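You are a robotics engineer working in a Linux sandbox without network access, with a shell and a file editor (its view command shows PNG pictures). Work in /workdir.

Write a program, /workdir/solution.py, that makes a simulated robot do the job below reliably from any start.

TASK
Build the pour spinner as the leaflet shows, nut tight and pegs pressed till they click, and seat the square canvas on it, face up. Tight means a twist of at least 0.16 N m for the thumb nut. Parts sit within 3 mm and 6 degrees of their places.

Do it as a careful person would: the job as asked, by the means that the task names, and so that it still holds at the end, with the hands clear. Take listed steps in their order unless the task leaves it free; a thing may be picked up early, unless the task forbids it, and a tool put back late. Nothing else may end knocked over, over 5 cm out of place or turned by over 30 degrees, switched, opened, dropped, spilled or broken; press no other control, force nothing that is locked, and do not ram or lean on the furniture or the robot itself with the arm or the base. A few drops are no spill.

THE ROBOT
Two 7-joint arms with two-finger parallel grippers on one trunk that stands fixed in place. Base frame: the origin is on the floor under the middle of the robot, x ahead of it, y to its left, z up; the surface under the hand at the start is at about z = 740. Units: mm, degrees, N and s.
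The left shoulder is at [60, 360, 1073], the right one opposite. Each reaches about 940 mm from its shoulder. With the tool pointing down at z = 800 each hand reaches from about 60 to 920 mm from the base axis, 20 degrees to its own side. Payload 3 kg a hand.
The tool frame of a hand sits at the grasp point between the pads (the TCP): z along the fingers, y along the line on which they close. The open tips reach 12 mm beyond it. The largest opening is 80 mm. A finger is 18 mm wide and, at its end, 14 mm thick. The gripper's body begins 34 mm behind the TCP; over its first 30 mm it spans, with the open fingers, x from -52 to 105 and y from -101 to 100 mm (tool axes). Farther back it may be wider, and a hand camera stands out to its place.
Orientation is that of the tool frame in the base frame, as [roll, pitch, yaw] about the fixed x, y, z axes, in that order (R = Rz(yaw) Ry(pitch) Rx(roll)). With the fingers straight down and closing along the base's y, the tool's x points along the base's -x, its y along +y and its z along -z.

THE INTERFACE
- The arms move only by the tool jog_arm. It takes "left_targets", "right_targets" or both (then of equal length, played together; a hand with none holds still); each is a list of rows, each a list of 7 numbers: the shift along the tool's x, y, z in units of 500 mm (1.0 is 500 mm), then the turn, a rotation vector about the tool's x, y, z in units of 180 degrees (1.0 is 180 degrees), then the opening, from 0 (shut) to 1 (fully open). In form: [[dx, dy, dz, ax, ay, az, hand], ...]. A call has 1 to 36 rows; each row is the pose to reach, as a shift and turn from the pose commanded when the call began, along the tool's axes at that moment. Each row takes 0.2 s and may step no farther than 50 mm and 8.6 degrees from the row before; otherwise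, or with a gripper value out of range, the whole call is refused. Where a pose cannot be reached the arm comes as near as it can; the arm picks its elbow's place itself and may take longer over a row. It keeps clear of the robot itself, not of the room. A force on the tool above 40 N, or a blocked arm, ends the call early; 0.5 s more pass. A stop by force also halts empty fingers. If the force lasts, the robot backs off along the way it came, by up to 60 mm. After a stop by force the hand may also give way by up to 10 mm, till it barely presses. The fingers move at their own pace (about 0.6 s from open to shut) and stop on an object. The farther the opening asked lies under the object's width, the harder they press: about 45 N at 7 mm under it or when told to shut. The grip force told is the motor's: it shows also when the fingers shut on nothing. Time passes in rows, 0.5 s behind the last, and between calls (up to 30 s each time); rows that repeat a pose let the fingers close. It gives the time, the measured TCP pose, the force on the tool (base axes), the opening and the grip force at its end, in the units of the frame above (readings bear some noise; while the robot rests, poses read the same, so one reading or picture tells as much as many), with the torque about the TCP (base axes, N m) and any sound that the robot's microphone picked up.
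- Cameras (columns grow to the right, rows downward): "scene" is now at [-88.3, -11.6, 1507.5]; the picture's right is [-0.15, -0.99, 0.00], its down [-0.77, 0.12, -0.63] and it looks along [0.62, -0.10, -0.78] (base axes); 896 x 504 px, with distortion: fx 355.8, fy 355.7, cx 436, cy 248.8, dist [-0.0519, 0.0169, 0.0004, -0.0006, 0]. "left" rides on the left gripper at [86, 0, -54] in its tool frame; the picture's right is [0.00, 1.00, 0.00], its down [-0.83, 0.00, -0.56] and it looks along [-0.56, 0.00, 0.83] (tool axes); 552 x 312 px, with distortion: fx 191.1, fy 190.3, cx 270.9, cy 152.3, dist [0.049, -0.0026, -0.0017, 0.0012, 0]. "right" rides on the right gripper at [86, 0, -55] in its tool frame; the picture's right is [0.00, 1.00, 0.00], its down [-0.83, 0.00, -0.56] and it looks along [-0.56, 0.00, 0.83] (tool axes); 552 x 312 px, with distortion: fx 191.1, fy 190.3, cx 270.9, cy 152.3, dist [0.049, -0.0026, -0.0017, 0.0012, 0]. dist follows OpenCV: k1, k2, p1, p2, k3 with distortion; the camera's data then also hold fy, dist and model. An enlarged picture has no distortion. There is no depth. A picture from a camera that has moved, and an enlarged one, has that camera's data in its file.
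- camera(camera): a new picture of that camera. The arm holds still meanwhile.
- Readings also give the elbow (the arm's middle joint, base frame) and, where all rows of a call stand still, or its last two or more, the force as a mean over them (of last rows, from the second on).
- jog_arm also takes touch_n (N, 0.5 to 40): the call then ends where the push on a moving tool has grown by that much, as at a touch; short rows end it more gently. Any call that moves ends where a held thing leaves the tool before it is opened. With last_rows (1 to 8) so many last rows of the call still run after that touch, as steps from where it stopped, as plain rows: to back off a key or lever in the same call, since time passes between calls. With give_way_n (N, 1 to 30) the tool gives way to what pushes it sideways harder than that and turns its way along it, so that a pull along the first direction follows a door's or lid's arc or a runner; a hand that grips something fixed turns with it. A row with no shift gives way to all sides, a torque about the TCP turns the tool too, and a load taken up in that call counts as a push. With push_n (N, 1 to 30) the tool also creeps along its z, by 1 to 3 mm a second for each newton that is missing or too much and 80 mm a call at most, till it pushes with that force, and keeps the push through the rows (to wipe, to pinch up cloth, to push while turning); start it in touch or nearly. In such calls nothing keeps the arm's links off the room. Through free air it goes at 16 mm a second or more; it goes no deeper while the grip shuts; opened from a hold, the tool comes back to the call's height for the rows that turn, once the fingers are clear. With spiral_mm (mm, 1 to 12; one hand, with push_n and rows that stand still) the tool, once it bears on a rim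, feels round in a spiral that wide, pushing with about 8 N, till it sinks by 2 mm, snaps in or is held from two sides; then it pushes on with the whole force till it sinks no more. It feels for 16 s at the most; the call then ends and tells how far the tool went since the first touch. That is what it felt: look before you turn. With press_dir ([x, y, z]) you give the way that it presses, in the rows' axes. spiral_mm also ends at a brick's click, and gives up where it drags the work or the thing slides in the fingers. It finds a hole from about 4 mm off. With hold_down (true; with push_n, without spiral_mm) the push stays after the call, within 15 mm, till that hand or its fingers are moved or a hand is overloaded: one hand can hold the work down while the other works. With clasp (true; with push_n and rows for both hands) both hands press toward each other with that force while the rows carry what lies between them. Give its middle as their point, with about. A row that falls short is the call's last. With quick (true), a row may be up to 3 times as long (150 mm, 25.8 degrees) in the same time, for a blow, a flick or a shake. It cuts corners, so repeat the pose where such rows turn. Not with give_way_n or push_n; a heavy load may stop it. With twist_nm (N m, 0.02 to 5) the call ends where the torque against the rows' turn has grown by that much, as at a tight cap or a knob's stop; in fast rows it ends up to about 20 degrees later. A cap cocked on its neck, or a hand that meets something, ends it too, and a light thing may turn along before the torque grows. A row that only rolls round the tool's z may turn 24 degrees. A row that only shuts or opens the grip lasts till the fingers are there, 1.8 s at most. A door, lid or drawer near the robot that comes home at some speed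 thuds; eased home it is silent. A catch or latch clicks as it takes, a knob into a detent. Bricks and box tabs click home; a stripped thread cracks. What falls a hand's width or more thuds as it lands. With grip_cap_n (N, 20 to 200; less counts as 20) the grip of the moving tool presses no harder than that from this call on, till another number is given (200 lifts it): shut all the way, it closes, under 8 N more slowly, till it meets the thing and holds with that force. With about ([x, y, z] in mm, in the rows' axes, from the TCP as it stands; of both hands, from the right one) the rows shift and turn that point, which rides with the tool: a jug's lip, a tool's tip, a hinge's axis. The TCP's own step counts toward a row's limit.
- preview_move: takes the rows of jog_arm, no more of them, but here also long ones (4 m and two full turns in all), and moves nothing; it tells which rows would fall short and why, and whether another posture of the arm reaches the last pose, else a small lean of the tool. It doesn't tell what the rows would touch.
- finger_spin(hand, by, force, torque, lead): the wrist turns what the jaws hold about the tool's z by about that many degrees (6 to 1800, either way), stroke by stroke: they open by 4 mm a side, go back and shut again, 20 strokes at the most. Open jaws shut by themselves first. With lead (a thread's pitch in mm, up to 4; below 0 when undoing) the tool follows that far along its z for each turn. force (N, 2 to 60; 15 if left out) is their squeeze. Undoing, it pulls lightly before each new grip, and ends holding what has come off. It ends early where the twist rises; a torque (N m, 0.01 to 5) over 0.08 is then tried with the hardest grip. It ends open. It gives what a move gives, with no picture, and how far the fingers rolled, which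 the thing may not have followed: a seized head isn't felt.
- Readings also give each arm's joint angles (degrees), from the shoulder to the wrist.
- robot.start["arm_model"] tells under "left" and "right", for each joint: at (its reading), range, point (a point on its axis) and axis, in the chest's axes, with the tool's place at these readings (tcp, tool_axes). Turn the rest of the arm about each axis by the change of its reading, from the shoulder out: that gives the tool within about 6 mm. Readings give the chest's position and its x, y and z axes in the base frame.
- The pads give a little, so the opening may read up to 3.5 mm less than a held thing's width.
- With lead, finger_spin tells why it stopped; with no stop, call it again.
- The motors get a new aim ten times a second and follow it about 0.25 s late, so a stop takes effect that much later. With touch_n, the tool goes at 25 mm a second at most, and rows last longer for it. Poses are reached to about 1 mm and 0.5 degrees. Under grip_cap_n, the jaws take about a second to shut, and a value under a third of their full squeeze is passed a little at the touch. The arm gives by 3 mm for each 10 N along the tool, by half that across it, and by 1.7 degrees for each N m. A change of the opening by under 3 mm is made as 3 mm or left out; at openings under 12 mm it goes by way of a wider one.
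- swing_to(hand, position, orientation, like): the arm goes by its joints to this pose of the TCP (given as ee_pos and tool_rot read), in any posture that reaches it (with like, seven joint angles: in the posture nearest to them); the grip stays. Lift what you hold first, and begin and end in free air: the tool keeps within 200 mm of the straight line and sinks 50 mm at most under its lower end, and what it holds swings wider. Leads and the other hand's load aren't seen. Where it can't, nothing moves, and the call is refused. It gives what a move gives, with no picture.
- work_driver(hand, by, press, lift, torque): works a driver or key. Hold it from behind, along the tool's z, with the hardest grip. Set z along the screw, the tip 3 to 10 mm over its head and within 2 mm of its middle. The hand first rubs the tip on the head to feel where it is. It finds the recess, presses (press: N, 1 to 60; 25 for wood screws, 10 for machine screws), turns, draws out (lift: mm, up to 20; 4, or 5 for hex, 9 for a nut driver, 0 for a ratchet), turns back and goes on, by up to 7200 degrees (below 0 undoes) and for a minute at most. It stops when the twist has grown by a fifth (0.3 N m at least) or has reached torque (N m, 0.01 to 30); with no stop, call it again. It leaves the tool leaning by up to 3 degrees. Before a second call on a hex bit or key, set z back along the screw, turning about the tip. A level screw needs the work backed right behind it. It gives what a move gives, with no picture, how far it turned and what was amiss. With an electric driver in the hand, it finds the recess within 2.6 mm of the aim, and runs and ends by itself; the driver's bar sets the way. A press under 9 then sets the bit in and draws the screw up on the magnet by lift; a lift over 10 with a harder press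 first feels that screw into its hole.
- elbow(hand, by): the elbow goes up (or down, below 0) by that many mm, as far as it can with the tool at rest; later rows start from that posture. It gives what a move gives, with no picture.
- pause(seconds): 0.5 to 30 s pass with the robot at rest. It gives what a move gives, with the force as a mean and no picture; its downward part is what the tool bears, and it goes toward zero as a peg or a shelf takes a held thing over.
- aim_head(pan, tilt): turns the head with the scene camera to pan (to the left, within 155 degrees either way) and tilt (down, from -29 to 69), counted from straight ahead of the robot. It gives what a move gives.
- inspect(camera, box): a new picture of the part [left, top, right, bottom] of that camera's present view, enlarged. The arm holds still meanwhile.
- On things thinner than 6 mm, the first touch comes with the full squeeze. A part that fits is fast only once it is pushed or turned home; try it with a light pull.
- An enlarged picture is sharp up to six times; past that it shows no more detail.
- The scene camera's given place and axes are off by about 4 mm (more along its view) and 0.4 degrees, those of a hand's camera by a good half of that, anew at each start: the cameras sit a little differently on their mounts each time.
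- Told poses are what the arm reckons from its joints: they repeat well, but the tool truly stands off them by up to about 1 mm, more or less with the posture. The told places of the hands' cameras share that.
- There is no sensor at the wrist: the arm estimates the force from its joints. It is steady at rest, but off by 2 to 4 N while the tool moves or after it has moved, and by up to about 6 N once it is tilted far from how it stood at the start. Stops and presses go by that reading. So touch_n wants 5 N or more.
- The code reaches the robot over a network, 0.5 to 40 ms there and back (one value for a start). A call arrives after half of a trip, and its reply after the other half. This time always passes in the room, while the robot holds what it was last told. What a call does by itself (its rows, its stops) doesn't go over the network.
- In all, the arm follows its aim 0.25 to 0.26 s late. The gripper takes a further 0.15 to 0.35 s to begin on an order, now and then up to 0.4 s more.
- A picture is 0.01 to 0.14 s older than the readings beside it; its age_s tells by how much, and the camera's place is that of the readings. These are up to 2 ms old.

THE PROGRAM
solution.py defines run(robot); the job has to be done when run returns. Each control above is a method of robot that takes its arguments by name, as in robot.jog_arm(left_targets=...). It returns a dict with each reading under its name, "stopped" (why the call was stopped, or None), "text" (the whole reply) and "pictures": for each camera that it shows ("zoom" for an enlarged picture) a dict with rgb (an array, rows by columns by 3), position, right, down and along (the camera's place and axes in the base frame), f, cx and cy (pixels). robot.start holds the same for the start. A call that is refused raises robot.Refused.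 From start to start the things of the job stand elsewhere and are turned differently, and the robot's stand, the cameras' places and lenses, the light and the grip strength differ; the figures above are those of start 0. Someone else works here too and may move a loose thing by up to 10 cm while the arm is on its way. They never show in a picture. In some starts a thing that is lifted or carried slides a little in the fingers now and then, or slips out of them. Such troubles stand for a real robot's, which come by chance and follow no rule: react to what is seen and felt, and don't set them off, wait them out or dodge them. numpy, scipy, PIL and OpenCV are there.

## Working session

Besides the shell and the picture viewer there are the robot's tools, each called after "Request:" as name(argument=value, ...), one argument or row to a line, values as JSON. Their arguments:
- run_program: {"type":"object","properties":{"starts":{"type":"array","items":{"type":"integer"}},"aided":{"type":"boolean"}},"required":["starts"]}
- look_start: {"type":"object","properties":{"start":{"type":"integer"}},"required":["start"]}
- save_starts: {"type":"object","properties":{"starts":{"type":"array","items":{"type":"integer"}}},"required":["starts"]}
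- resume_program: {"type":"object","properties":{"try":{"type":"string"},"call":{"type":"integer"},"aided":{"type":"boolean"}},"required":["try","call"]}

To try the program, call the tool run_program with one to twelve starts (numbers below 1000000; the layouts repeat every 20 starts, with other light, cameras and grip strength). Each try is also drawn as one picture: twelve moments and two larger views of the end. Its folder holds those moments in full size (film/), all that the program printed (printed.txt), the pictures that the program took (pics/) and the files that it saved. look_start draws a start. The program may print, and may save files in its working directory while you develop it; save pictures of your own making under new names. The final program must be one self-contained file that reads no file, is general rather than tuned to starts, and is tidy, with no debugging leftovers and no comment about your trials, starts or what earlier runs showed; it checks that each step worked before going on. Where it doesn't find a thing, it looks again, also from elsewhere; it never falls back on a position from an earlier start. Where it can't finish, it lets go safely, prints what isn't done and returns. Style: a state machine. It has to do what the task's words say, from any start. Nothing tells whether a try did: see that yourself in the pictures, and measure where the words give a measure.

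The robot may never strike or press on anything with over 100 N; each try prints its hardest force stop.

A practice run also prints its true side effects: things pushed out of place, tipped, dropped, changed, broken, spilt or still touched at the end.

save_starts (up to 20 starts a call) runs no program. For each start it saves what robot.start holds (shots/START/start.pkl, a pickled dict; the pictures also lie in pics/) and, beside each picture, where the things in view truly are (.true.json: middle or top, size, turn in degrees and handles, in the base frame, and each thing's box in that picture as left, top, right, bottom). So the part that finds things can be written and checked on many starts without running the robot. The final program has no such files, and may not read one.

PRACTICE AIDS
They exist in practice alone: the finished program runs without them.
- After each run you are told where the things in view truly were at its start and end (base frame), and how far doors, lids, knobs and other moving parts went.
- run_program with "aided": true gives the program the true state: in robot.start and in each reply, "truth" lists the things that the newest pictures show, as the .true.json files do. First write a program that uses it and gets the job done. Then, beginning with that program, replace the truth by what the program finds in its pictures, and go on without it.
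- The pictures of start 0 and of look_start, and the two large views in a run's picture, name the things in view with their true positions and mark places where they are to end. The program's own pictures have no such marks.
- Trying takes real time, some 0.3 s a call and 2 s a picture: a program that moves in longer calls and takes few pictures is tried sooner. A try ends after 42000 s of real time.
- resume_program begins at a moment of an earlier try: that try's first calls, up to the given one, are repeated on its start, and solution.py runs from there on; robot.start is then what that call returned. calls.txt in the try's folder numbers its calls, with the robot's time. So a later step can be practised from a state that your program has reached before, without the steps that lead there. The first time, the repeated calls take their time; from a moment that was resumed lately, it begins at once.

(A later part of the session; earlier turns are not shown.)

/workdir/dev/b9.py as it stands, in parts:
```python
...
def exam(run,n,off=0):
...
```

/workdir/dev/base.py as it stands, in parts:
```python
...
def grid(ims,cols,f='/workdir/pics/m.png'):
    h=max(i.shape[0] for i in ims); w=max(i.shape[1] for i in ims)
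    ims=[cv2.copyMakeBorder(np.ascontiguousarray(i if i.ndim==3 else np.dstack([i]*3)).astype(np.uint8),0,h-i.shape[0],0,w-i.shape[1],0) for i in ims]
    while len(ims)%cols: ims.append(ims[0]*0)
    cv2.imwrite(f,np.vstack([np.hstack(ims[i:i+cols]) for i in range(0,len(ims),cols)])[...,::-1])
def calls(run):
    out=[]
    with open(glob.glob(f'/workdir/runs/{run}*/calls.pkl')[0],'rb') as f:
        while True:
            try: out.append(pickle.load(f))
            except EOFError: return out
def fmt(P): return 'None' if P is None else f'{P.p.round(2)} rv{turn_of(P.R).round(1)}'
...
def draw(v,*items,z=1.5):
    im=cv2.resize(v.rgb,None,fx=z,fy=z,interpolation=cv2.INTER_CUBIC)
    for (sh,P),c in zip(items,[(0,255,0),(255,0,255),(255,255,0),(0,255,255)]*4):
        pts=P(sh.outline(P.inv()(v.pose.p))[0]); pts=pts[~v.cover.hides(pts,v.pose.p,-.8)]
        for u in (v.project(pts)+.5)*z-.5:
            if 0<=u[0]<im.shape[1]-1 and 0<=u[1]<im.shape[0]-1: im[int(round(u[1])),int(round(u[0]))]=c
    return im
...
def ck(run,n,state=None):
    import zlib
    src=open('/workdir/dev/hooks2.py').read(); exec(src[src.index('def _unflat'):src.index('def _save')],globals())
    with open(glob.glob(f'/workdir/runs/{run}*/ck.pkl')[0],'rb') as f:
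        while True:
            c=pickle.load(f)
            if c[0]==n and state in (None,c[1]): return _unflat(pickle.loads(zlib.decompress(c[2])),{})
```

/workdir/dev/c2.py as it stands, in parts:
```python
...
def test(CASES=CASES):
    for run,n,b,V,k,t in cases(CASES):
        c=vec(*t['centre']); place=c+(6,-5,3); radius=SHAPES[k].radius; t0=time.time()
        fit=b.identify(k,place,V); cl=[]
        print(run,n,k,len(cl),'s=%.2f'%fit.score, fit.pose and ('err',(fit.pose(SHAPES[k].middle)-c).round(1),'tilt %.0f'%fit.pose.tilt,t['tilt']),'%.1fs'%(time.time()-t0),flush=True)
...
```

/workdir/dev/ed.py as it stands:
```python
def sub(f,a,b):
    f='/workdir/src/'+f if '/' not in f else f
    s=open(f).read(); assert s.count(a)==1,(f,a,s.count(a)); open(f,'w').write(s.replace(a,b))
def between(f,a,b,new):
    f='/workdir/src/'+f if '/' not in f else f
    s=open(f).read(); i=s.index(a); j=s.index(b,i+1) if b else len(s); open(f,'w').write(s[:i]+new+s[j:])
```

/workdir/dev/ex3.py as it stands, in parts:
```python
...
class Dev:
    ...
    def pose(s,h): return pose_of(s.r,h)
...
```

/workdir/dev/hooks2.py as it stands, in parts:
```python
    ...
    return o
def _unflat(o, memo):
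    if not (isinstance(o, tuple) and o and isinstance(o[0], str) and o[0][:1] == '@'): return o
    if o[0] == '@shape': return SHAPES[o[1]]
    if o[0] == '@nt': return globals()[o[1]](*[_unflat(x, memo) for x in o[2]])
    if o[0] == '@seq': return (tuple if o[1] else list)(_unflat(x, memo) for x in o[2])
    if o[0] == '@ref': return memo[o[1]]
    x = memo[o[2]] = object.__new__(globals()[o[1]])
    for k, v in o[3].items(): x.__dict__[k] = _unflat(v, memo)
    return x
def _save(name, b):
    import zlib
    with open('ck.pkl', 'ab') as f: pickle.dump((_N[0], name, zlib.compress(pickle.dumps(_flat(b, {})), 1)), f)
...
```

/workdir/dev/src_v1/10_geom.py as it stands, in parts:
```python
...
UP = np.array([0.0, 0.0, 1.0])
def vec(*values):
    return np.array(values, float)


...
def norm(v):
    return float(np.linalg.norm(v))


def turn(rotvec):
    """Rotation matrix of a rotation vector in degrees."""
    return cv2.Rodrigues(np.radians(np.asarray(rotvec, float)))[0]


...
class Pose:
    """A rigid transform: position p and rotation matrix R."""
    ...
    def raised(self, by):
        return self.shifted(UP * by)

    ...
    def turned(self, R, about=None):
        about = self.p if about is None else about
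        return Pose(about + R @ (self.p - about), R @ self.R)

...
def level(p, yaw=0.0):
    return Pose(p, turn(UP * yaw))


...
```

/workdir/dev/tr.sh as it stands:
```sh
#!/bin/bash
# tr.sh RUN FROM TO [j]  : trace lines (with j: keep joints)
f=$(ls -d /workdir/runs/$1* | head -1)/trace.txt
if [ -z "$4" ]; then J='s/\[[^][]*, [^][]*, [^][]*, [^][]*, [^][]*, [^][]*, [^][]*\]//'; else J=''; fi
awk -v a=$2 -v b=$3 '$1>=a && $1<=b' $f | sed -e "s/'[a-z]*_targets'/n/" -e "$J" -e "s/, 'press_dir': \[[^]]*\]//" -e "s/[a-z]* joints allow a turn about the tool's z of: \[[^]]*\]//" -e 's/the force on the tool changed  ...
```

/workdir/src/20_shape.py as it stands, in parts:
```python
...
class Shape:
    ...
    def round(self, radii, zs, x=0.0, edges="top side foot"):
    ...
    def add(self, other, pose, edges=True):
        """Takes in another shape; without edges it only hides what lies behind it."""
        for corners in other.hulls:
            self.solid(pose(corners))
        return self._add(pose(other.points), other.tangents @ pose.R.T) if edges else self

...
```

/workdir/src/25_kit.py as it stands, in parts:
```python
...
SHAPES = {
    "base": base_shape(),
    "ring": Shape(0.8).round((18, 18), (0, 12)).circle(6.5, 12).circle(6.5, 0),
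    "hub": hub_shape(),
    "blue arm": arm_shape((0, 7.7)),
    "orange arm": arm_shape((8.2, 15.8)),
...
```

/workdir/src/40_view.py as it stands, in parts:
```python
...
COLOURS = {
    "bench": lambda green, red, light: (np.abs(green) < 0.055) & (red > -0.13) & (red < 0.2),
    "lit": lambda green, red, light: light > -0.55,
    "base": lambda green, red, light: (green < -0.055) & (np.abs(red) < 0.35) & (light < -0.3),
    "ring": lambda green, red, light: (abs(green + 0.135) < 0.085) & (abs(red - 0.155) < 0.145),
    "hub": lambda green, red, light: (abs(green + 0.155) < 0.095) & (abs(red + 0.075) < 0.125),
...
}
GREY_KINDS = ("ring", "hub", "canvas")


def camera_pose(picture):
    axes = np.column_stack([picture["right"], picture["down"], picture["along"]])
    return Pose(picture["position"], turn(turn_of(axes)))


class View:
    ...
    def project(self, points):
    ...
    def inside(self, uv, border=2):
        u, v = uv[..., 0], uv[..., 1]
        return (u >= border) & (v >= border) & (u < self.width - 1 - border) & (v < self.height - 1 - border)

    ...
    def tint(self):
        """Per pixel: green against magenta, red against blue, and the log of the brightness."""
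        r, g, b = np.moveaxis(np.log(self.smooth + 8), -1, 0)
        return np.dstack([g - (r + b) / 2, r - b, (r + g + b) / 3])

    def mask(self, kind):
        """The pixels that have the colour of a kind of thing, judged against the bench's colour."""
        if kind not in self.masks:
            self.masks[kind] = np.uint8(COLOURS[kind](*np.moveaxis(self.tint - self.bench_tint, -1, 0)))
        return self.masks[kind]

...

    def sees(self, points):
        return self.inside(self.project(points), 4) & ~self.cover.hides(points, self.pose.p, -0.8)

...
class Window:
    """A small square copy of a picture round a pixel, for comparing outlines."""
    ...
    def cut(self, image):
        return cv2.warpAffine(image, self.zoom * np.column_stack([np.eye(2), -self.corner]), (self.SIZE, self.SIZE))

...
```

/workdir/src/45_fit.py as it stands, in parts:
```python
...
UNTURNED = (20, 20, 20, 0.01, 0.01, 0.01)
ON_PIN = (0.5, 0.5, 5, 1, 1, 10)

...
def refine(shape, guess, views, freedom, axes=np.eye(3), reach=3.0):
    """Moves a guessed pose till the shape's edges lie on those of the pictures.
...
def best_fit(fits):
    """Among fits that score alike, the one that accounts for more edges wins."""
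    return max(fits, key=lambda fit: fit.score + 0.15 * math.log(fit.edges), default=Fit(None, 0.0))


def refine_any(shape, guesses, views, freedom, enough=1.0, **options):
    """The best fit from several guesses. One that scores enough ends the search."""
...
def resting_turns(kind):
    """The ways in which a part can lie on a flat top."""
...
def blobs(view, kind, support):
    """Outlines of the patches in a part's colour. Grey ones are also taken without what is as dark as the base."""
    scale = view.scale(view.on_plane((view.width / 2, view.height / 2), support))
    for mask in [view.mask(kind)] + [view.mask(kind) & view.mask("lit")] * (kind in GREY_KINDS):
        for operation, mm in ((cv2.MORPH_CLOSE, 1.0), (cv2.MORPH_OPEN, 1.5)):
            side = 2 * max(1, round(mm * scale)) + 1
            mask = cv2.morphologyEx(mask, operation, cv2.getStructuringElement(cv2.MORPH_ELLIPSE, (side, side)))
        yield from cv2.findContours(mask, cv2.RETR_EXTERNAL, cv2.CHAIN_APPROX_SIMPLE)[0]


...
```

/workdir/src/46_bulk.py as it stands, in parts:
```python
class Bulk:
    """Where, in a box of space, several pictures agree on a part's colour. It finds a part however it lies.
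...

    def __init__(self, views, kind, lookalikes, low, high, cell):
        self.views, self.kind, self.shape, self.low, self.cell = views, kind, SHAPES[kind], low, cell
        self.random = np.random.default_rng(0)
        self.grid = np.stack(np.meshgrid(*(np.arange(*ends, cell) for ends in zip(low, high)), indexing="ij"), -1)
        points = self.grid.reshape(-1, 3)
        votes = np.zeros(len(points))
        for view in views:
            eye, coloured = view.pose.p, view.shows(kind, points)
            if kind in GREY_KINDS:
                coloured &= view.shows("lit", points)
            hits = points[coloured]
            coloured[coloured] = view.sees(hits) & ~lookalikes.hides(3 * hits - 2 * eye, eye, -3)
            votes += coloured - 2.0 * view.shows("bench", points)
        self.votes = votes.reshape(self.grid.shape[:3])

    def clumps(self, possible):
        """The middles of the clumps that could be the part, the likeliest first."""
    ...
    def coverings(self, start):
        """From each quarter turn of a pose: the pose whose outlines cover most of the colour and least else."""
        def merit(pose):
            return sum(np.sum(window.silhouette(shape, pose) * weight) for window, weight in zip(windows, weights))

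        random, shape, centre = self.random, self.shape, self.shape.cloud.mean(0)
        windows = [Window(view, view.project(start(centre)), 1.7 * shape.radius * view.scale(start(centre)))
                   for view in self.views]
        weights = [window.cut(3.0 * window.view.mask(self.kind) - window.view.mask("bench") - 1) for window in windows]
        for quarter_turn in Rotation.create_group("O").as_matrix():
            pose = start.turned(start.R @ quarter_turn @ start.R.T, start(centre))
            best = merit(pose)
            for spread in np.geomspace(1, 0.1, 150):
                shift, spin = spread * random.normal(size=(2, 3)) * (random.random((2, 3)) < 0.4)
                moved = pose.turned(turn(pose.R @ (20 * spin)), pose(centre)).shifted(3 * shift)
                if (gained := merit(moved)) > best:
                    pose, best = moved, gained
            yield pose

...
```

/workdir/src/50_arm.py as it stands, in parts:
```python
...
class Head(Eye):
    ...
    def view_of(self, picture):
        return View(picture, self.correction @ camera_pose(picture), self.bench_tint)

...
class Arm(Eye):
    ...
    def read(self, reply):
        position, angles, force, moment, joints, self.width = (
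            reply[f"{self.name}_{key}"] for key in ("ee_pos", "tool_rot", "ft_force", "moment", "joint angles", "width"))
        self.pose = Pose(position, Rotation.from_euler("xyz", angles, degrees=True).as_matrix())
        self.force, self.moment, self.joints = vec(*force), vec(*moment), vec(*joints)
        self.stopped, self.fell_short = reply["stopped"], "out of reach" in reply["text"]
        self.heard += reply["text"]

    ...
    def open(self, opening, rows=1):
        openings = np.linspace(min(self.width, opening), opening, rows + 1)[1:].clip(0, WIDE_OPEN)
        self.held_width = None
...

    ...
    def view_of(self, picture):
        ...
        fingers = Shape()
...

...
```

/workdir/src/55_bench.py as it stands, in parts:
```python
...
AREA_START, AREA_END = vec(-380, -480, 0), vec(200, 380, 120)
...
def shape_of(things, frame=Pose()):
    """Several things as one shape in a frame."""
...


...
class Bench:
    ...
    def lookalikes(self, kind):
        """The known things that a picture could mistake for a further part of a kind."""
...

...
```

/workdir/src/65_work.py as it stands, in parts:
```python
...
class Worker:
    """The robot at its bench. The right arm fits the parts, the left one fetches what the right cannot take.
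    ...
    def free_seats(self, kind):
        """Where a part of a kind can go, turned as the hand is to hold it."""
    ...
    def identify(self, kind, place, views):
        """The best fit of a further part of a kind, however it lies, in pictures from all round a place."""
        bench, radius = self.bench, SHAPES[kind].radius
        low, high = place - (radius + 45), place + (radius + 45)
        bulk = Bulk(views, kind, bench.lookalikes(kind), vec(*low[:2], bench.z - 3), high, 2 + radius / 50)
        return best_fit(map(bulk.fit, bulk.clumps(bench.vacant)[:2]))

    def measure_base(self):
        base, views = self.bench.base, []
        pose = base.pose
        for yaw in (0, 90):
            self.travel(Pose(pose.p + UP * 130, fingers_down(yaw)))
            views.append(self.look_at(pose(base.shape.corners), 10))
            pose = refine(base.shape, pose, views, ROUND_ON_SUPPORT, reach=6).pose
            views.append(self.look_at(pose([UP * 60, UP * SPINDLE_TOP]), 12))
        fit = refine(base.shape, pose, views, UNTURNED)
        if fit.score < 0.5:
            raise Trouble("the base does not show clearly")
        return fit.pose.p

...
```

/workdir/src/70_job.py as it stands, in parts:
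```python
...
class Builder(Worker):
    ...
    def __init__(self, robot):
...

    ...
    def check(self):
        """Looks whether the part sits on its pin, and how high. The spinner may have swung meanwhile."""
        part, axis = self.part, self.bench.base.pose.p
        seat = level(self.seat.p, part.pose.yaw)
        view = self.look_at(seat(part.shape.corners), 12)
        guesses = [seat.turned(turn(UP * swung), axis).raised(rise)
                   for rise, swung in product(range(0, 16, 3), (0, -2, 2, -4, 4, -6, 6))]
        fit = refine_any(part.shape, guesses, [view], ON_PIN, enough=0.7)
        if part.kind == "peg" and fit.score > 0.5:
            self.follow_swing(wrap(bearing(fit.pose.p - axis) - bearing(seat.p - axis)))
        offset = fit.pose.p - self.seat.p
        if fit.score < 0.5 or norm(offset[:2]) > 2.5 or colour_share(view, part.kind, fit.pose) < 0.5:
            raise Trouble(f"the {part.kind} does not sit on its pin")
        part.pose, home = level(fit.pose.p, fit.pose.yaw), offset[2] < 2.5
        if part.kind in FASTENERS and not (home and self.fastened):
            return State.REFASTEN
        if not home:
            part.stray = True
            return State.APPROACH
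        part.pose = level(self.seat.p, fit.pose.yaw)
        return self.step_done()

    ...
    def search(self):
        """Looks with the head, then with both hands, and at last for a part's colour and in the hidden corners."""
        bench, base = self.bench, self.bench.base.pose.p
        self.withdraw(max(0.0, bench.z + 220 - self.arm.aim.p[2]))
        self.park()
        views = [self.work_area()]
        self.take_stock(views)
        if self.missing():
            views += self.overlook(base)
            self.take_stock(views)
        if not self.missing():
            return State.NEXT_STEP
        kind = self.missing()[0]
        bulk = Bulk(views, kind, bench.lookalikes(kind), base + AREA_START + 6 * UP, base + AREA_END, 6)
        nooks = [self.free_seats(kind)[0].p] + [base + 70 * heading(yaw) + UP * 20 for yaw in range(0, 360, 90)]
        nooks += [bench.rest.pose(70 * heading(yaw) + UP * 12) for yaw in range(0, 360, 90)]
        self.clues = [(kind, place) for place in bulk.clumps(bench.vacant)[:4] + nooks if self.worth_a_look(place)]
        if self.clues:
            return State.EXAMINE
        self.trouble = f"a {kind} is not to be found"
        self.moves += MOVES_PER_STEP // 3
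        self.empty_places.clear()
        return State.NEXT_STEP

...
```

```bash
cd /workdir && cat > dev/lg.sh <<'E'
#!/bin/bash
# lg.sh RUN A B [width]
awk -F'[][]' -v a=$2 -v b=$3 '$2>=a && $2<=b' /workdir/runs/$1*/dev.txt | sed -E 's/ +/ /g; s/([0-9]\.[0-9])[0-9] /\1 /g' | grep -v -E "^\[[0-9]+\] (find_parts [a-z ]+ $|choose|refine find_parts)" | cut -c1-${4:-130}
E
chmod +x dev/lg.sh; dev/lg.sh 023_start81 583 645; echo; dev/lg.sh 023_start62 56 130; python3 - <<'E'
exec(open('/workdir/dev/base.py').read())
ims=[]
for run,a,b,name in (('023_start81',612,641,'canvas peg'),('023_start62',60,110,'slotted hub')):
    C=calls(run); I=[k for k in range(a,b+1) if C[k][0]=='inspect' and C[k][1]['camera']!='scene']
    print(I,[(t['centre'],t['tilt']) for t in C[I[-1]][2]['truth'] if t['name']==name])
    ims+=[C[k][2]['pictures']['zoom']['rgb'] for k in I[-3:]]
grid(ims,3)
E
```

```text
[583] INJECTED peg [512.2 -87.8 847.1]
[583] TROUBLE the part slipped out of the fingers
[583] == recover peg 
[587] == review peg 
[590] refine_any find_flat base s=0.5 [ 608.9 -140.5 740.47] rv[ 0. -0. 0.]
[591] refine_any measure_spinner base s=0.5 [ 609.7 -140.2 740.43] rv[ 0. -0. 0.]
[592] refine_any measure_cross s=0.7 [ 609.2 -140.1 739.92] rv[ 0.3 -0.1 -0.9]
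[592] refine_any measure_cross s=0.7 [ 608.8 -140.3 740.47] rv[ 0.1 0. -0.9]
[592] == search peg 
[596] find_parts peg 0.9 [346. 16. 752.] t90 | 0.8 [441. -33. 752.] t90 | 0.8 [477. -98. 752.] t90
[596] == next_step peg 
[596] == approach peg [433.9 -19.9 752.47] rv[ 47.5 80.6 -47.5]
[600] find_parts peg 0.9 [444. -33. 752.] t90
[600] refine_any locate peg s=0.9 [436.9 -20.0 752.42] rv[ 47.5 80.6 -47.5]
[600] == grasp peg [436.9 -20.0 752.42] rv[ 47.5 80.6 -47.5]
[604] == set_down peg 
[609] == next_step peg 
[609] == approach peg [455.8 9.9 740.47] rv[ 0. 0. -60.1]
[612] find_parts peg 0.9 [454. 9. 755.] t0
[612] refine_any locate peg s=0.9 [453.8 9.4 740.46] rv[-0. 0. -0.]
[612] == grasp peg [453.8 9.4 740.46] rv[-0. 0. -0.]
[616] == offer peg 
[619] refine_any measure_cross s=0.8 [ 609.7 -140.4 741.05] rv[-0.3 -0.4 0.1]
[619] refine_any measure_cross s=0.8 [ 609.0 -140.4 740.47] rv[-0.1 -0. -0. ]
[622] refine measure_grip peg s=0.9 at [547.4 -76.3 840.5] d=[-0.0 0.3 0. ] r=[-0. -0. 0.]
[622] measure_grip True [-0.0 -0.0 13.94] rv[ 142.8 -109.6 -0. ]
[622] refine_any measure_pin blue arm s=0.8 [ 608.8 -140.8 792.47] rv[ -0. -0. -45.4]
[622] == insert peg 
[626] home_in miss [-0.0 0.2 -0.39]
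[627] lower_to 68.7 off [-0.5 -0.68]
[627] == press_home peg 
[637] == let_go peg 
[640] == check peg 
[641] refine_any check peg s=0.1 [545.2 -79.3 809.53] rv[ 0. 0. 31.2]
[641] TROUBLE the peg does not sit on its pin
[641] == recover peg 
[645] == review peg 

[56] INJECTED hub [609.4 -39.6 858.1]
[56] TROUBLE the part slipped out of the fingers
[56] == recover hub 
[60] == review hub 
[63] refine_any find_flat base s=0.7 [609.0 -41. 740.22] rv[ 0. -0. 0.]
[64] refine_any measure_spinner base s=0.8 [609.7 -40.6 740.18] rv[-0. -0. 0.]
[64] == search hub 
[68] find_parts blue arm 0.9 [604. 94. 753.] t0
[68] find_parts orange arm 0.7 [718. 149. 753.] t0
[68] find_parts nut 0.9 [585. 218. 747.] t0
[68] find_parts peg 0.9 [ 498. -121. 752.] t90 | 0.9 [493. 174. 752.] t90 | 0.9 [435. 129. 752.] t90 | 0.8 [398. 25. 752.] t90
[82] find_parts blue arm 0.9 [604. 94. 753.] t0
[82] find_parts orange arm 0.7 [718. 149. 753.] t0
[82] find_parts nut 0.9 [585. 218. 747.] t0
[82] find_parts peg 0.9 [ 498. -121. 752.] t90 | 0.9 [493. 174. 752.] t90 | 0.9 [435. 129. 752.] t90 | 0.8 [398. 25. 752.] t90
[82] find_parts hub 0.6 [628. -75. 755.] t0
[82] clumps [[598.0, -37.0, 785.0], [507.0, 266.0, 764.0], [626.0, 296.0, 840.0], [626.0, 16.0, 763.0]]
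[82] == examine hub 
[97] clumps [[597.0, -27.0, 777.0]]
[97] refine_any fit hub s=0.2 [601.0 -37.8 767.99] rv[ 4. -1.4 -61. ]
[97] refine_any fit hub s=0.3 [607.6 -38.0 768.03] rv[ 5.3 -4.1 -60. ]
[97] cpu 16.7
[97] == examine hub 
[117] clumps []
[117] == examine hub 
[612, 619, 622, 641] [([548.0, -79.0, 823.0], 1), ([350.0, 16.0, 752.0], 90), ([672.0, -79.0, 823.0], 0), ([477.0, -97.0, 754.0], 0)]
[64, 85, 88, 91, 94, 97, 105, 108] [([610.0, -41.0, 790.0], 0)]
```

View /workdir/pics/m.png

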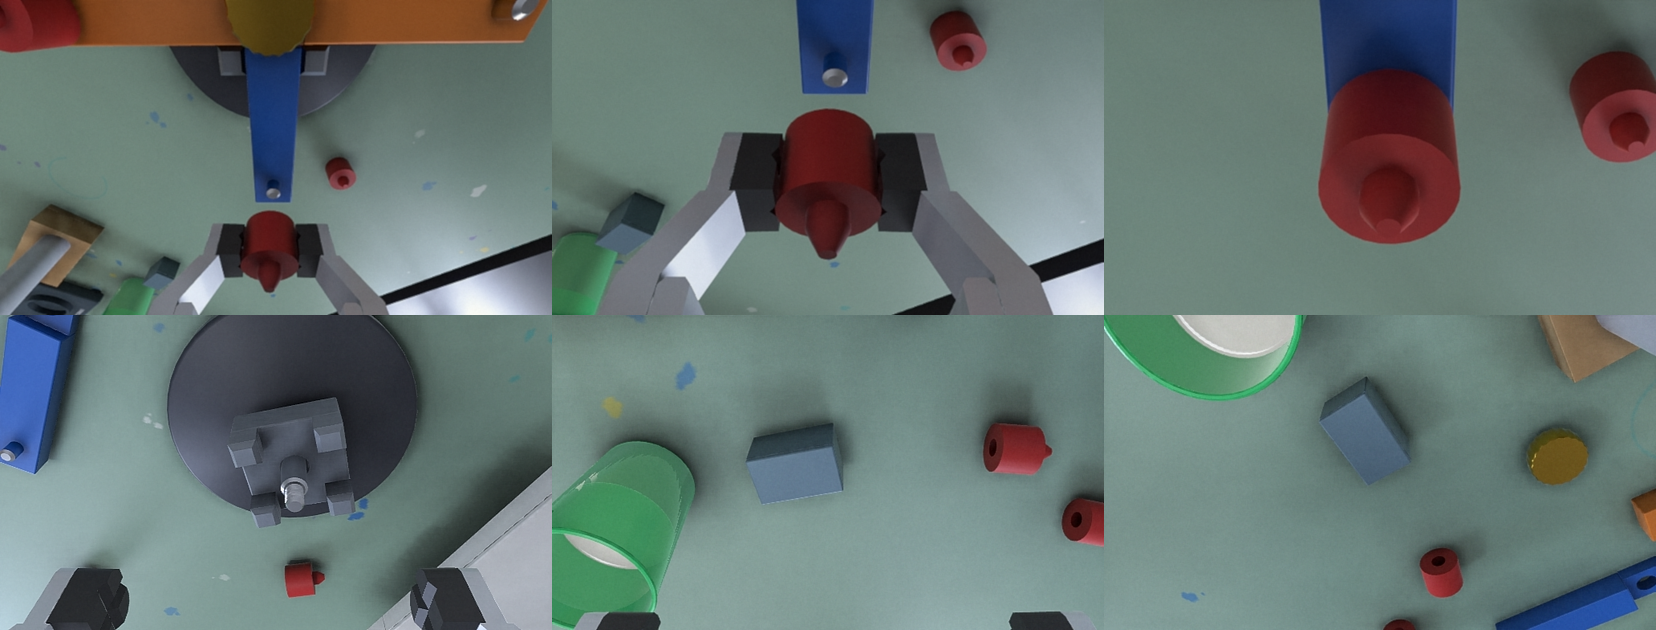

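```bash
cd /workdir && cat > dev/c5.py <<'E'
exec(open('/workdir/dev/base.py').read())
run='023_start81'; C=calls(run); b=ck(run,640,'check'); A=b.fitter
v=A.view_of(C[641][2]['pictures']['zoom']); v0=A.view_of(C[641][2]['pictures']['zoom'])
v.cover.add(shape_of(b.bench.fitted),Pose(),edges=False)
print(fmt(b.seat),fmt(b.part.pose),fmt(A.pose),A.width); print([(t.kind,fmt(t.pose)) for t in b.bench.fitted])
seat=level(b.seat.p,b.part.pose.yaw); sh=SHAPES['peg']
for w in (v,v0):
  for fr in (ON_PIN,UNTURNED): f=refine(sh,seat,[w],fr); print(f.score,f.edges,fmt(f.pose),w.grain)
axis=b.bench.base.pose.p
F=[refine(sh,seat.turned(turn(UP*s),axis).raised(r),[v],ON_PIN) for r,s in product(range(0,16,3),(0,-2,2,-4,4,-6,6))]
print([(round(f.score,2),f.edges) for f in F])
grid([draw(v,(sh,seat),(sh,best_fit(F).pose))],1)
E
python3 dev/c5.py; dev/tr.sh 023_start81 634 641 | cut -c1-200
```

```text
[547.31 -77.18 808.47] rv[ -0.   0. 134.] [546.86 -78.06 808.16] rv[ 0.  -0.2 29.2] [547.  -78.7 875. ] rv[-165.7   70.1   -0. ] 34.8
[('ring', '[ 609.87 -139.75  764.47] rv[ 0.   0.  44.6]'), ('hub', '[ 609.87 -139.75  776.47] rv[  0.    0.  134.6]'), ('blue arm', '[ 609.87 -139.75  792.47] rv[  0.    0.  -45.8]'), ('orange arm', '[ 609.87 -139.75  792.47] rv[  -0.    -0.  -135.6]'), ('nut', '[ 609.69 -139.8   810.47] rv[ 0.   0.  74.1]'), ('peg', '[672.49 -79.56 808.47] rv[ 0.   0.  13.4]')]
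0.1935483870967742 217 [547.28 -77.21 807.53] rv[ 0.1 -0.1 29.2] 1.5
0.9192825112107623 223 [547.12 -79.   809.01] rv[ 0.   0.  29.2] 1.5
0.25287356321839083 261 [547.13 -77.34 807.43] rv[ 0.1 -0.1 29.2] 1.5
0.9233716475095786 261 [547.07 -78.96 808.96] rv[ 0.   0.  29.2] 1.5
[(0.19, 217), (0.15, 218), (0.16, 224), (0.17, 261), (0.17, 218), (0.11, 216), (0.13, 244), (0.21, 217), (0.11, 261), (0.19, 261), (0.16, 261), (0.07, 252), (0.09, 247), (0.13, 245), (0.1, 261), (0.09, 261), (0.07, 261), (0.15, 261), (0.09, 253), (0.0, 1), (0.11, 247), (0.11, 261), (0.07, 261), (0.1, 261), (0.15, 261), (0.05, 259), (0.07, 261), (0.09, 249), (0.09, 261), (0.0, 1), (0.09, 261), (0.1, 259), (0.0, 1), (0.07, 261), (0.08, 258), (0.09, 221), (0.0, 1), (0.06, 214), (0.12, 242), (0.05, 239), (0.07, 258), (0.09, 240)]
634 1167.9 jog r {n: 3} [547.8,-75.0,814.2] [-179.8,-2.3,-45.5] [-2.6,1.9,21.5] 23.9 29.6 
635 1169.8 jog r {n: 7} [546.8,-78.3,822.6] [179.7,-0.2,-45.4] [1.9,-0.2,-1.9] 23.9 29.0 
636 1170.6 jog r {n: 1} [546.8,-78.3,822.8] [-179.8,0.0,-45.4] [1.6,0.3,-1.9] 23.9 28.6 
637 1171.3 jog r {n: 1} [546.8,-78.1,822.1] [-179.8,-0.1,-45.8] [0.8,1.2,-1.1] 23.9 28.8 
638 1172.2 jog r {n: 1} [547.0,-78.4,822.1] [-179.8,-0.1,-45.9] [0.9,0.7,-2.1] 34.8 0.1 
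639 1173.3 jog r {n: 3} [547.1,-78.8,874.7] [-179.8,-0.1,-45.8] [-0.4,-0.9,-2.0] 34.8 0.1 
640 1174.4 pause r {seconds: 0.5} [547.0,-78.7,875.0] [-179.8,-0.1,-45.8] [-0.3,-0.8,-1.8] 34.8 0.0 
641 None inspect r {camera: right,box: [198,127,336,204]} 
```

View /workdir/pics/m.png

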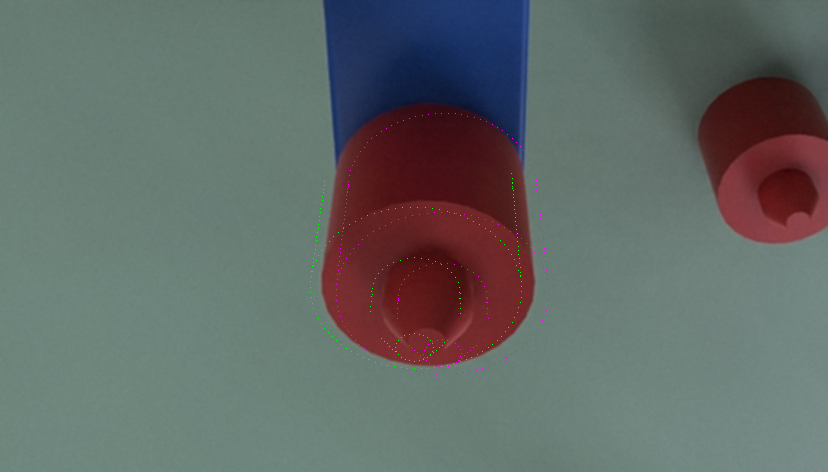

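```bash
cd /workdir && cat >> dev/base.py <<'E'
def cks(run):
    import zlib
    src=open('/workdir/dev/hooks2.py').read(); exec(src[src.index('def _unflat'):src.index('def _save')],globals())
    with open(glob.glob(f'/workdir/runs/{run}*/ck.pkl')[0],'rb') as f:
        while True:
            try: c=pickle.load(f)
            except EOFError: return
            yield c[0],c[1],(lambda c=c:_unflat(pickle.loads(zlib.decompress(c[2])),{}))
def runs(*pats): return [d.split('/')[-1] for p in pats for d in sorted(glob.glob(f'/workdir/runs/{p}*'))]
E
cat > dev/c6.py <<'E'
exec(open('/workdir/dev/base.py').read())
for run in runs(*sys.argv[1:]):
    C=calls(run); out=[]
    for n,name,get in cks(run):
        if name!='check' or len(out)>11: continue
        b=get(); A=b.fitter; v=A.view_of(C[n+1][2]['pictures']['zoom']); v.cover.add(shape_of(b.bench.fitted),Pose(),edges=False)
        seat=level(b.seat.p,b.part.pose.yaw); sh=b.part.shape; axis=b.bench.base.pose.p
        G=[seat.turned(turn(UP*s),axis).raised(r) for r,s in product(range(0,16,3),(0,-2,2,-4,4,-6,6))]
        f,g=(refine_any(sh,G,[v],fr,enough=.7) for fr in (ON_PIN,(3,3,5,2,2,10)))
        out.append(f'{b.part.kind[0]}{f.score*100:.0f}>{g.score*100:.0f}({norm((g.pose.p-seat.p)[:2]):.1f},{g.pose.p[2]-seat.p[2]:.1f})')
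    print(run[-2:],*out,flush=True)
E
python3 dev/c6.py 021 > /tmp/a.txt & python3 dev/c6.py 023_start6[4-8] 023_start8; wait; cat /tmp/a.txt
```

```text
64 r89>89(0.8,0.7) h79>80(0.2,-0.4) b87>85(0.0,-0.2) o88>90(0.5,0.6) n88>87(0.2,-0.1) p95>95(0.3,0.0) p93>94(0.3,1.0) p92>91(0.7,1.1)
65 r93>93(0.5,0.4) h83>83(1.3,-0.5) b85>84(0.2,-0.0) o83>93(0.9,-0.7) n77>84(0.6,-0.6) p95>94(0.7,-0.3) p95>93(0.9,-0.0) p87>93(0.5,1.1) p94>93(0.4,1.3)
66 r92>92(0.6,0.0) h85>86(0.4,-0.6) b85>85(0.6,-0.3) o91>86(0.7,-0.2) n70>91(0.9,-0.5) p95>96(0.8,0.0) p93>92(0.5,0.1) p94>94(0.7,0.4) p96>95(1.0,0.3)
67 r93>94(0.5,0.3) h86>87(0.6,-0.4) b89>88(0.6,-0.8) o90>91(0.1,-0.8) n82>84(0.5,-0.6) p96>96(0.0,-0.1) p95>96(0.3,0.2) p96>96(0.5,0.7) p92>92(0.2,0.7)
68 r92>92(0.5,-0.2) h87>86(1.0,-0.6) b88>87(0.6,-0.3) o88>90(0.8,-0.4) n91>91(0.4,-0.8) p96>96(0.2,-0.2) p95>96(0.5,0.1) p97>95(0.7,0.6) p97>97(0.4,0.6)
80 r91>91(0.5,0.3) h84>82(0.6,-0.6) b85>85(0.4,-0.2) o89>89(0.0,-0.7) n84>89(0.4,-0.6) p94>94(0.6,0.3) p92>92(0.2,-0.0) p92>92(0.2,0.8) p90>89(0.2,0.6)
81 r93>94(0.6,0.6) h87>87(0.7,0.0) b87>85(0.3,-0.4) o91>91(0.9,0.5) n89>90(0.1,-0.4) p96>96(0.6,0.7) p19>93(1.7,0.4) p25>92(1.8,0.5) p22>92(1.6,0.6) p24>95(1.8,0.6) p24>91(1.6,0.6) p25>94(1.7,0.6)
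22 r89>89(1.1,0.9) h86>87(1.0,-0.1) b82>83(0.8,0.4) o81>92(1.0,-0.6) n81>80(0.5,0.1) p93>93(0.7,0.6) p85>90(1.0,0.5) p81>92(1.3,1.6) p95>95(0.3,1.4)
28 r92>92(0.4,0.5) h84>81(1.0,-0.3) b85>88(1.0,-0.4) o91>90(0.4,0.0) n89>89(0.1,-0.5) p98>97(0.9,0.2) p93>93(0.3,0.1) p93>93(0.7,0.6) p96>96(0.4,0.5)
42 r94>93(0.6,0.4) h82>82(0.3,-0.3) b82>87(0.9,0.2) o86>87(0.6,-0.5) n84>85(0.1,-0.2) p96>96(0.2,0.3) p91>91(0.6,0.1) p93>90(0.6,1.3) p92>92(0.5,1.2)
43 r92>92(0.9,0.9) h86>85(0.6,-0.1) b84>86(0.5,0.1) o92>92(0.4,-0.0) n88>92(0.8,-0.5) p96>96(0.2,0.4) p97>96(1.1,0.6) p94>94(0.6,1.1) p90>95(1.2,1.4)
44 r90>90(0.3,0.4) h86>88(0.6,-0.2) b86>85(0.3,0.1) o86>86(0.6,0.0) n90>91(0.8,-0.4) p79>96(0.1,0.0) p96>96(0.7,1.0) p92>93(0.1,1.1) p93>93(0.5,0.6)
45 r93>93(0.6,0.2) h85>84(0.3,-0.3) b93>94(0.9,-0.1) o95>95(0.2,-0.8) n70>88(0.9,-0.6) p97>98(0.5,0.3) p95>95(0.8,0.7) p94>96(1.1,1.0) p96>95(0.6,0.9)
46 r89>89(0.5,0.4) h80>79(0.8,-0.7) b84>84(0.4,-0.3) o86>86(1.0,0.1) n83>83(0.9,-0.9) p95>95(0.8,0.1) p88>89(0.3,-0.5) p93>93(0.1,0.6) p93>93(0.5,1.1)
47 r93>94(0.6,-0.4) h84>86(1.0,-1.1) b90>91(0.8,-1.2) o81>83(0.9,-1.1) n67>87(1.7,-1.6)
48 r90>91(0.7,-0.5) h81>83(0.9,-1.0) b81>86(1.0,-0.6) o80>80(0.9,-0.5) n85>91(0.4,-0.7) p80>95(0.8,-0.7) p95>95(0.5,-0.5) p91>92(0.4,0.5) p80>95(0.3,0.4)
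49 r92>92(1.2,0.7) h83>83(0.3,0.0) b85>89(1.3,0.1) o93>93(0.4,-0.6) n80>86(0.7,-0.3) p96>96(1.1,0.7) p96>97(0.7,1.0) p93>93(0.5,1.3) p94>94(1.0,1.4)
60 r90>89(0.5,-0.2) h86>86(0.7,-0.9) b90>90(0.5,-0.6) o92>92(0.8,-0.5) n85>88(0.4,-0.5) p96>96(0.2,-0.2) p92>93(1.0,-0.3) p95>95(0.3,0.5) p91>91(0.1,0.4)
61 r93>94(0.8,0.1) h85>86(0.7,-0.5) b86>86(0.3,-0.3) o87>89(0.4,-0.0) n91>93(0.3,-0.3) p95>95(0.3,0.8) p90>92(0.9,0.4) p93>94(0.4,0.7) p97>97(0.3,0.9)
```

```bash
cd /workdir && python3 - <<'E'
exec(open('dev/ed.py').read())
sub('45_fit.py','ON_PIN = (0.5, 0.5, 5, 1, 1, 10)','ON_PIN = (3, 3, 5, 2, 2, 10)')
sub('70_job.py','norm(offset[:2]) > 2.5 or colour','norm(offset[:2]) > 4 or colour')
sub('70_job.py','offset[2] < 2.5','offset[2] < 3')
E
cat > dev/c7.py <<'E'
__name__='x'
exec(open('/workdir/dev/b9.py').read())
b,V,T=exam('023_start62',82); print(T)
ims=[]
for v in V:
    im=v.rgb.copy(); ims.append(im[:,100:452])
for v in V:
    m=v.mask('hub')>0; l=v.mask('lit')>0; im=np.zeros_like(v.rgb); im[m]=(90,0,0); im[m&l]=(255,255,255); im[v.mask('bench')>0]=(0,90,0); ims.append(im[:,100:452])
for v in V:
    ims.append(np.uint8(np.clip((v.tint[...,2]-v.bench_tint[2]+1.2)/1.2,0,1)*255)[:,100:452])
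grid(ims,5)
E
python3 dev/c7.py; grep -c "examine hub" runs/023*/dev.txt; dev/lg.sh 023_start68 140 200 | grep -v find_parts
```

```text
[{'name': 'slotted hub', 'centre': [610.0, -41.0, 790.0], 'size': [50.0, 50.0, 29.0], 'yaw': -137.0, 'tilt': 0, 'foot_top_z': [776.0, 805.0]}]
runs/023_start62/dev.txt:27
runs/023_start63/dev.txt:0
runs/023_start64/dev.txt:0
runs/023_start65/dev.txt:0
runs/023_start66/dev.txt:0
runs/023_start67/dev.txt:0
runs/023_start68/dev.txt:2
runs/023_start69/dev.txt:0
runs/023_start80/dev.txt:0
runs/023_start81/dev.txt:0
[140] INJECTED hub [569.5 -40.3 854.3]
[140] TROUBLE the part slipped out of the fingers
[140] == recover hub 
[144] == review hub 
[147] refine_any find_flat base s=0.9 [609.7 -40.5 740.92] rv[ 0. -0. 0.]
[148] refine_any measure_spinner base s=0.8 [610.5 -40.1 740.82] rv[ 0. -0. 0.]
[148] == search hub 
[153] == next_step hub 
[153] == approach hub [698.5 320.9 765.92] rv[ 53. 78.2 -53. ]
[153] == examine hub 
[171] clumps [[639.0, 296.0, 825.0], [647.0, 272.0, 832.0], [626.0, 262.0, 766.0]]
[171] refine_any fit hub s=0.2 [643.1 272.2 799.85] rv[-57. -61.6 -51.2]
[171] refine_any fit hub s=0.2 [642.6 272.6 798.83] rv[-57.2 -61.1 -52.6]
[171] refine_any fit hub s=0.2 [644.1 271.5 812.06] rv[-80.5 70. 93.5]
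[171] refine_any fit hub s=0.2 [648.1 272.4 810.32] rv[-79.8 69.4 95.4]
[171] cpu 24.4
[171] == search hub 
[189] == next_step hub 
[189] == approach hub [502.2 -47.7 740.9 ] rv[ 0. 0. 79.3]
[189] == examine hub 
```

View /workdir/pics/m.png

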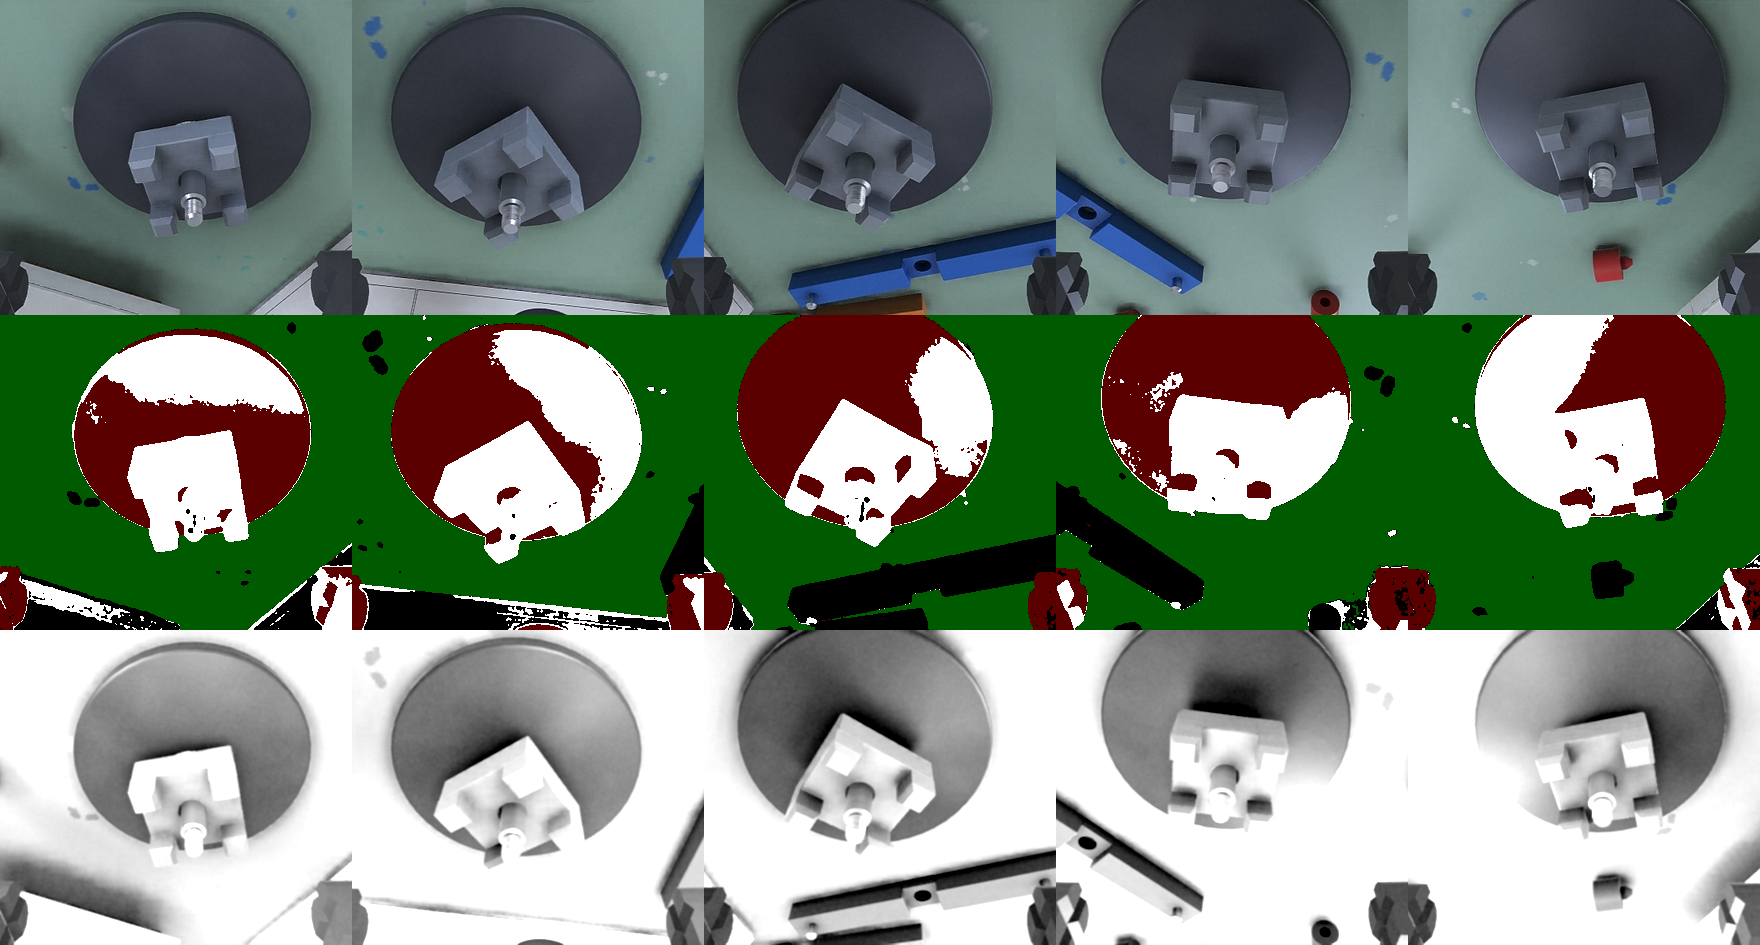

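```bash
cd /workdir && python3 - <<'E'
exec(open('dev/ed.py').read())
sub('40_view.py','''    "lit": lambda green, red, light: light > -0.55,
''','')
sub('40_view.py','''GREY_KINDS = ("ring", "hub", "canvas")
''','''GREY_KINDS = ("ring", "hub", "canvas")


def shades(kind):
    """The least brightnesses to try for a part's colour. Only brightness tells a grey part from the base."""
    return (-math.inf, -0.55, -0.3) if kind in GREY_KINDS else (-math.inf,)
''')
between('40_view.py','    def mask(self, kind)','    def sees','''    def mask(self, kind, shade=-math.inf):
        """The pixels that have the colour of a kind of thing, judged against the bench's colour."""
        if (kind, shade) not in self.masks:
            green, red, light = np.moveaxis(self.tint - self.bench_tint, -1, 0)
            self.masks[kind, shade] = np.uint8(COLOURS[kind](green, red, light) & (light > shade))
        return self.masks[kind, shade]

    def shows(self, kind, points, shade=-math.inf):
        """Which of the points have the colour of a kind of thing in the picture."""
        uv = self.project(points)
        shown = self.inside(uv)
        columns, rows = np.round(uv * shown[:, None]).astype(int).T
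        return shown & (self.mask(kind, shade)[rows, columns] > 0)

''')
sub('45_fit.py','''    """Outlines of the patches in a part's colour. Grey ones are also taken without what is as dark as the base."""''','''    """Outlines of the patches in a part's colour."""''')
sub('45_fit.py','''    for mask in [view.mask(kind)] + [view.mask(kind) & view.mask("lit")] * (kind in GREY_KINDS):
''','''    for shade in shades(kind)[:2]:
        mask = view.mask(kind, shade)
''')
sub('46_bulk.py','def __init__(self, views, kind, lookalikes, low, high, cell):','def __init__(self, views, kind, shade, lookalikes, low, high, cell):')
sub('46_bulk.py','''self.views, self.kind, self.shape, self.low, self.cell = views, kind, SHAPES[kind], low, cell
        self.random = np.random.default_rng(0)''','''self.views, self.shape, self.low, self.cell = views, SHAPES[kind], low, cell
        self.weights = [3.0 * view.mask(kind, shade) - view.mask("bench") - 1 for view in views]
        self.random = np.random.default_rng(0)''')
sub('46_bulk.py','''view.shows(kind, points)
            if kind in GREY_KINDS:
                coloured &= view.shows("lit", points)
''','''view.shows(kind, points, shade)
''')
sub('46_bulk.py','''        weights = [window.cut(3.0 * window.view.mask(self.kind) - window.view.mask("bench") - 1) for window in windows]''','''        weights = list(map(Window.cut, windows, self.weights))''')
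between('65_work.py','        bench, radius = self.bench, SHAPES[kind].radius','    def measure_base','''        bench, shape, reach = self.bench, SHAPES[kind], SHAPES[kind].radius + 45
        fits = [refine(shape, Pose(seat.p, R), views, ON_PIN)
                for seat in self.free_seats(kind) if norm(seat.p - place) < reach for R in resting_turns(kind)[0]]
        for shade in shades(kind)[-2:]:
            bulk = Bulk(views, kind, shade, bench.lookalikes(kind), vec(*place[:2] - reach, bench.z - 3), place + reach,
                        2 + shape.radius / 50)
            fits += map(bulk.fit, bulk.clumps(bench.vacant)[:2])
        return best_fit(fits)

''')
sub('70_job.py','Bulk(views, kind, bench.lookalikes(kind), base + AREA_START + 6 * UP, base + AREA_END, 6)','Bulk(views, kind, max(shades(kind)[:2]), bench.lookalikes(kind), base + AREA_START, base + AREA_END, 6)')
E
python3 - <<'E' &
exec(open('/workdir/dev/c2.py').read())
Worker.free_seats=lambda s,k:[]
test([('023_start62',82),('023_start68',189),('022_start69',55)])
E
dev/lg.sh 023_start64 470 983 | grep -E "==|clumps|find_parts peg|fit peg|locate" | awk '/search/{f=1} f' | sed -n '18,62p'; wait
```

```text
[514] refine_any locate peg s=0.9 [418.2 46.9 740.41] rv[ 0. 0. -0.]
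[514] == grasp peg [418.2 46.9 740.41] rv[ 0. 0. -0.]
[518] == offer peg 
[524] == insert peg 
[530] == press_home peg 
[541] == let_go peg 
[544] == check peg 
[545] == next_step peg 
[545] == approach peg [805.7 69.7 752.5 ] rv[-66.9 70.8 66.9]
[549] find_parts peg 0.9 [811. 86. 753.] t90
[549] refine_any locate peg s=0.9 [809.8 71.1 752.57] rv[-66.8 70.9 66.8]
[549] == approach peg [809.8 71.1 752.57] rv[-66.8 70.9 66.8]
[549] == examine peg 
[549] clumps []
[549] == search peg 
[568] clumps [[803.0, 81.0, 752.0]]
[568] == examine peg 
[583] clumps []
[583] == examine peg 
[600] clumps []
[600] == examine peg 
[617] clumps []
[617] == examine peg 
[634] clumps []
[634] == examine peg 
[651] clumps []
[651] == examine peg 
[668] clumps []
[668] == examine peg 
[685] clumps []
[685] == examine peg 
[702] clumps []
[702] == examine peg 
[719] clumps []
[719] == search peg 
[739] clumps [[803.0, 81.0, 752.0]]
[739] == next_step peg 
[739] == search peg 
[743] find_parts peg 0.8 [807. 84. 752.] t90
[743] == next_step peg 
[743] == approach peg [805.8 69.8 752.5 ] rv[-66.9 70.7 66.9]
[747] find_parts peg 0.9 [811. 85. 753.] t90
[747] refine_any locate peg s=0.9 [809.9 70.9 752.53] rv[-66.8 70.9 66.8]
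[747] == approach peg [809.9 70.9 752.53] rv[-66.8 70.9 66.8]
[747] == examine peg 
023_start62 82 hub 0 s=0.82 ('err', array([0.1, 0.1, 0.2]), 'tilt 0', 0) 9.9s
023_start68 189 hub 0 s=0.84 ('err', array([-0.2, -0. ,  1.3]), 'tilt 0', 0) 14.1s
023_start68 189 peg 0 s=0.93 ('err', array([ 0. , -0.1,  0.7]), 'tilt 90', 90) 5.3s
023_start68 189 peg 0 s=0.93 ('err', array([-49. , -18.1,   0.7]), 'tilt 90', 90) 5.2s
022_start69 55 ring 0 s=0.88 ('err', array([-1.2,  0.4, -0.5]), 'tilt 1', 0) 4.8s
```

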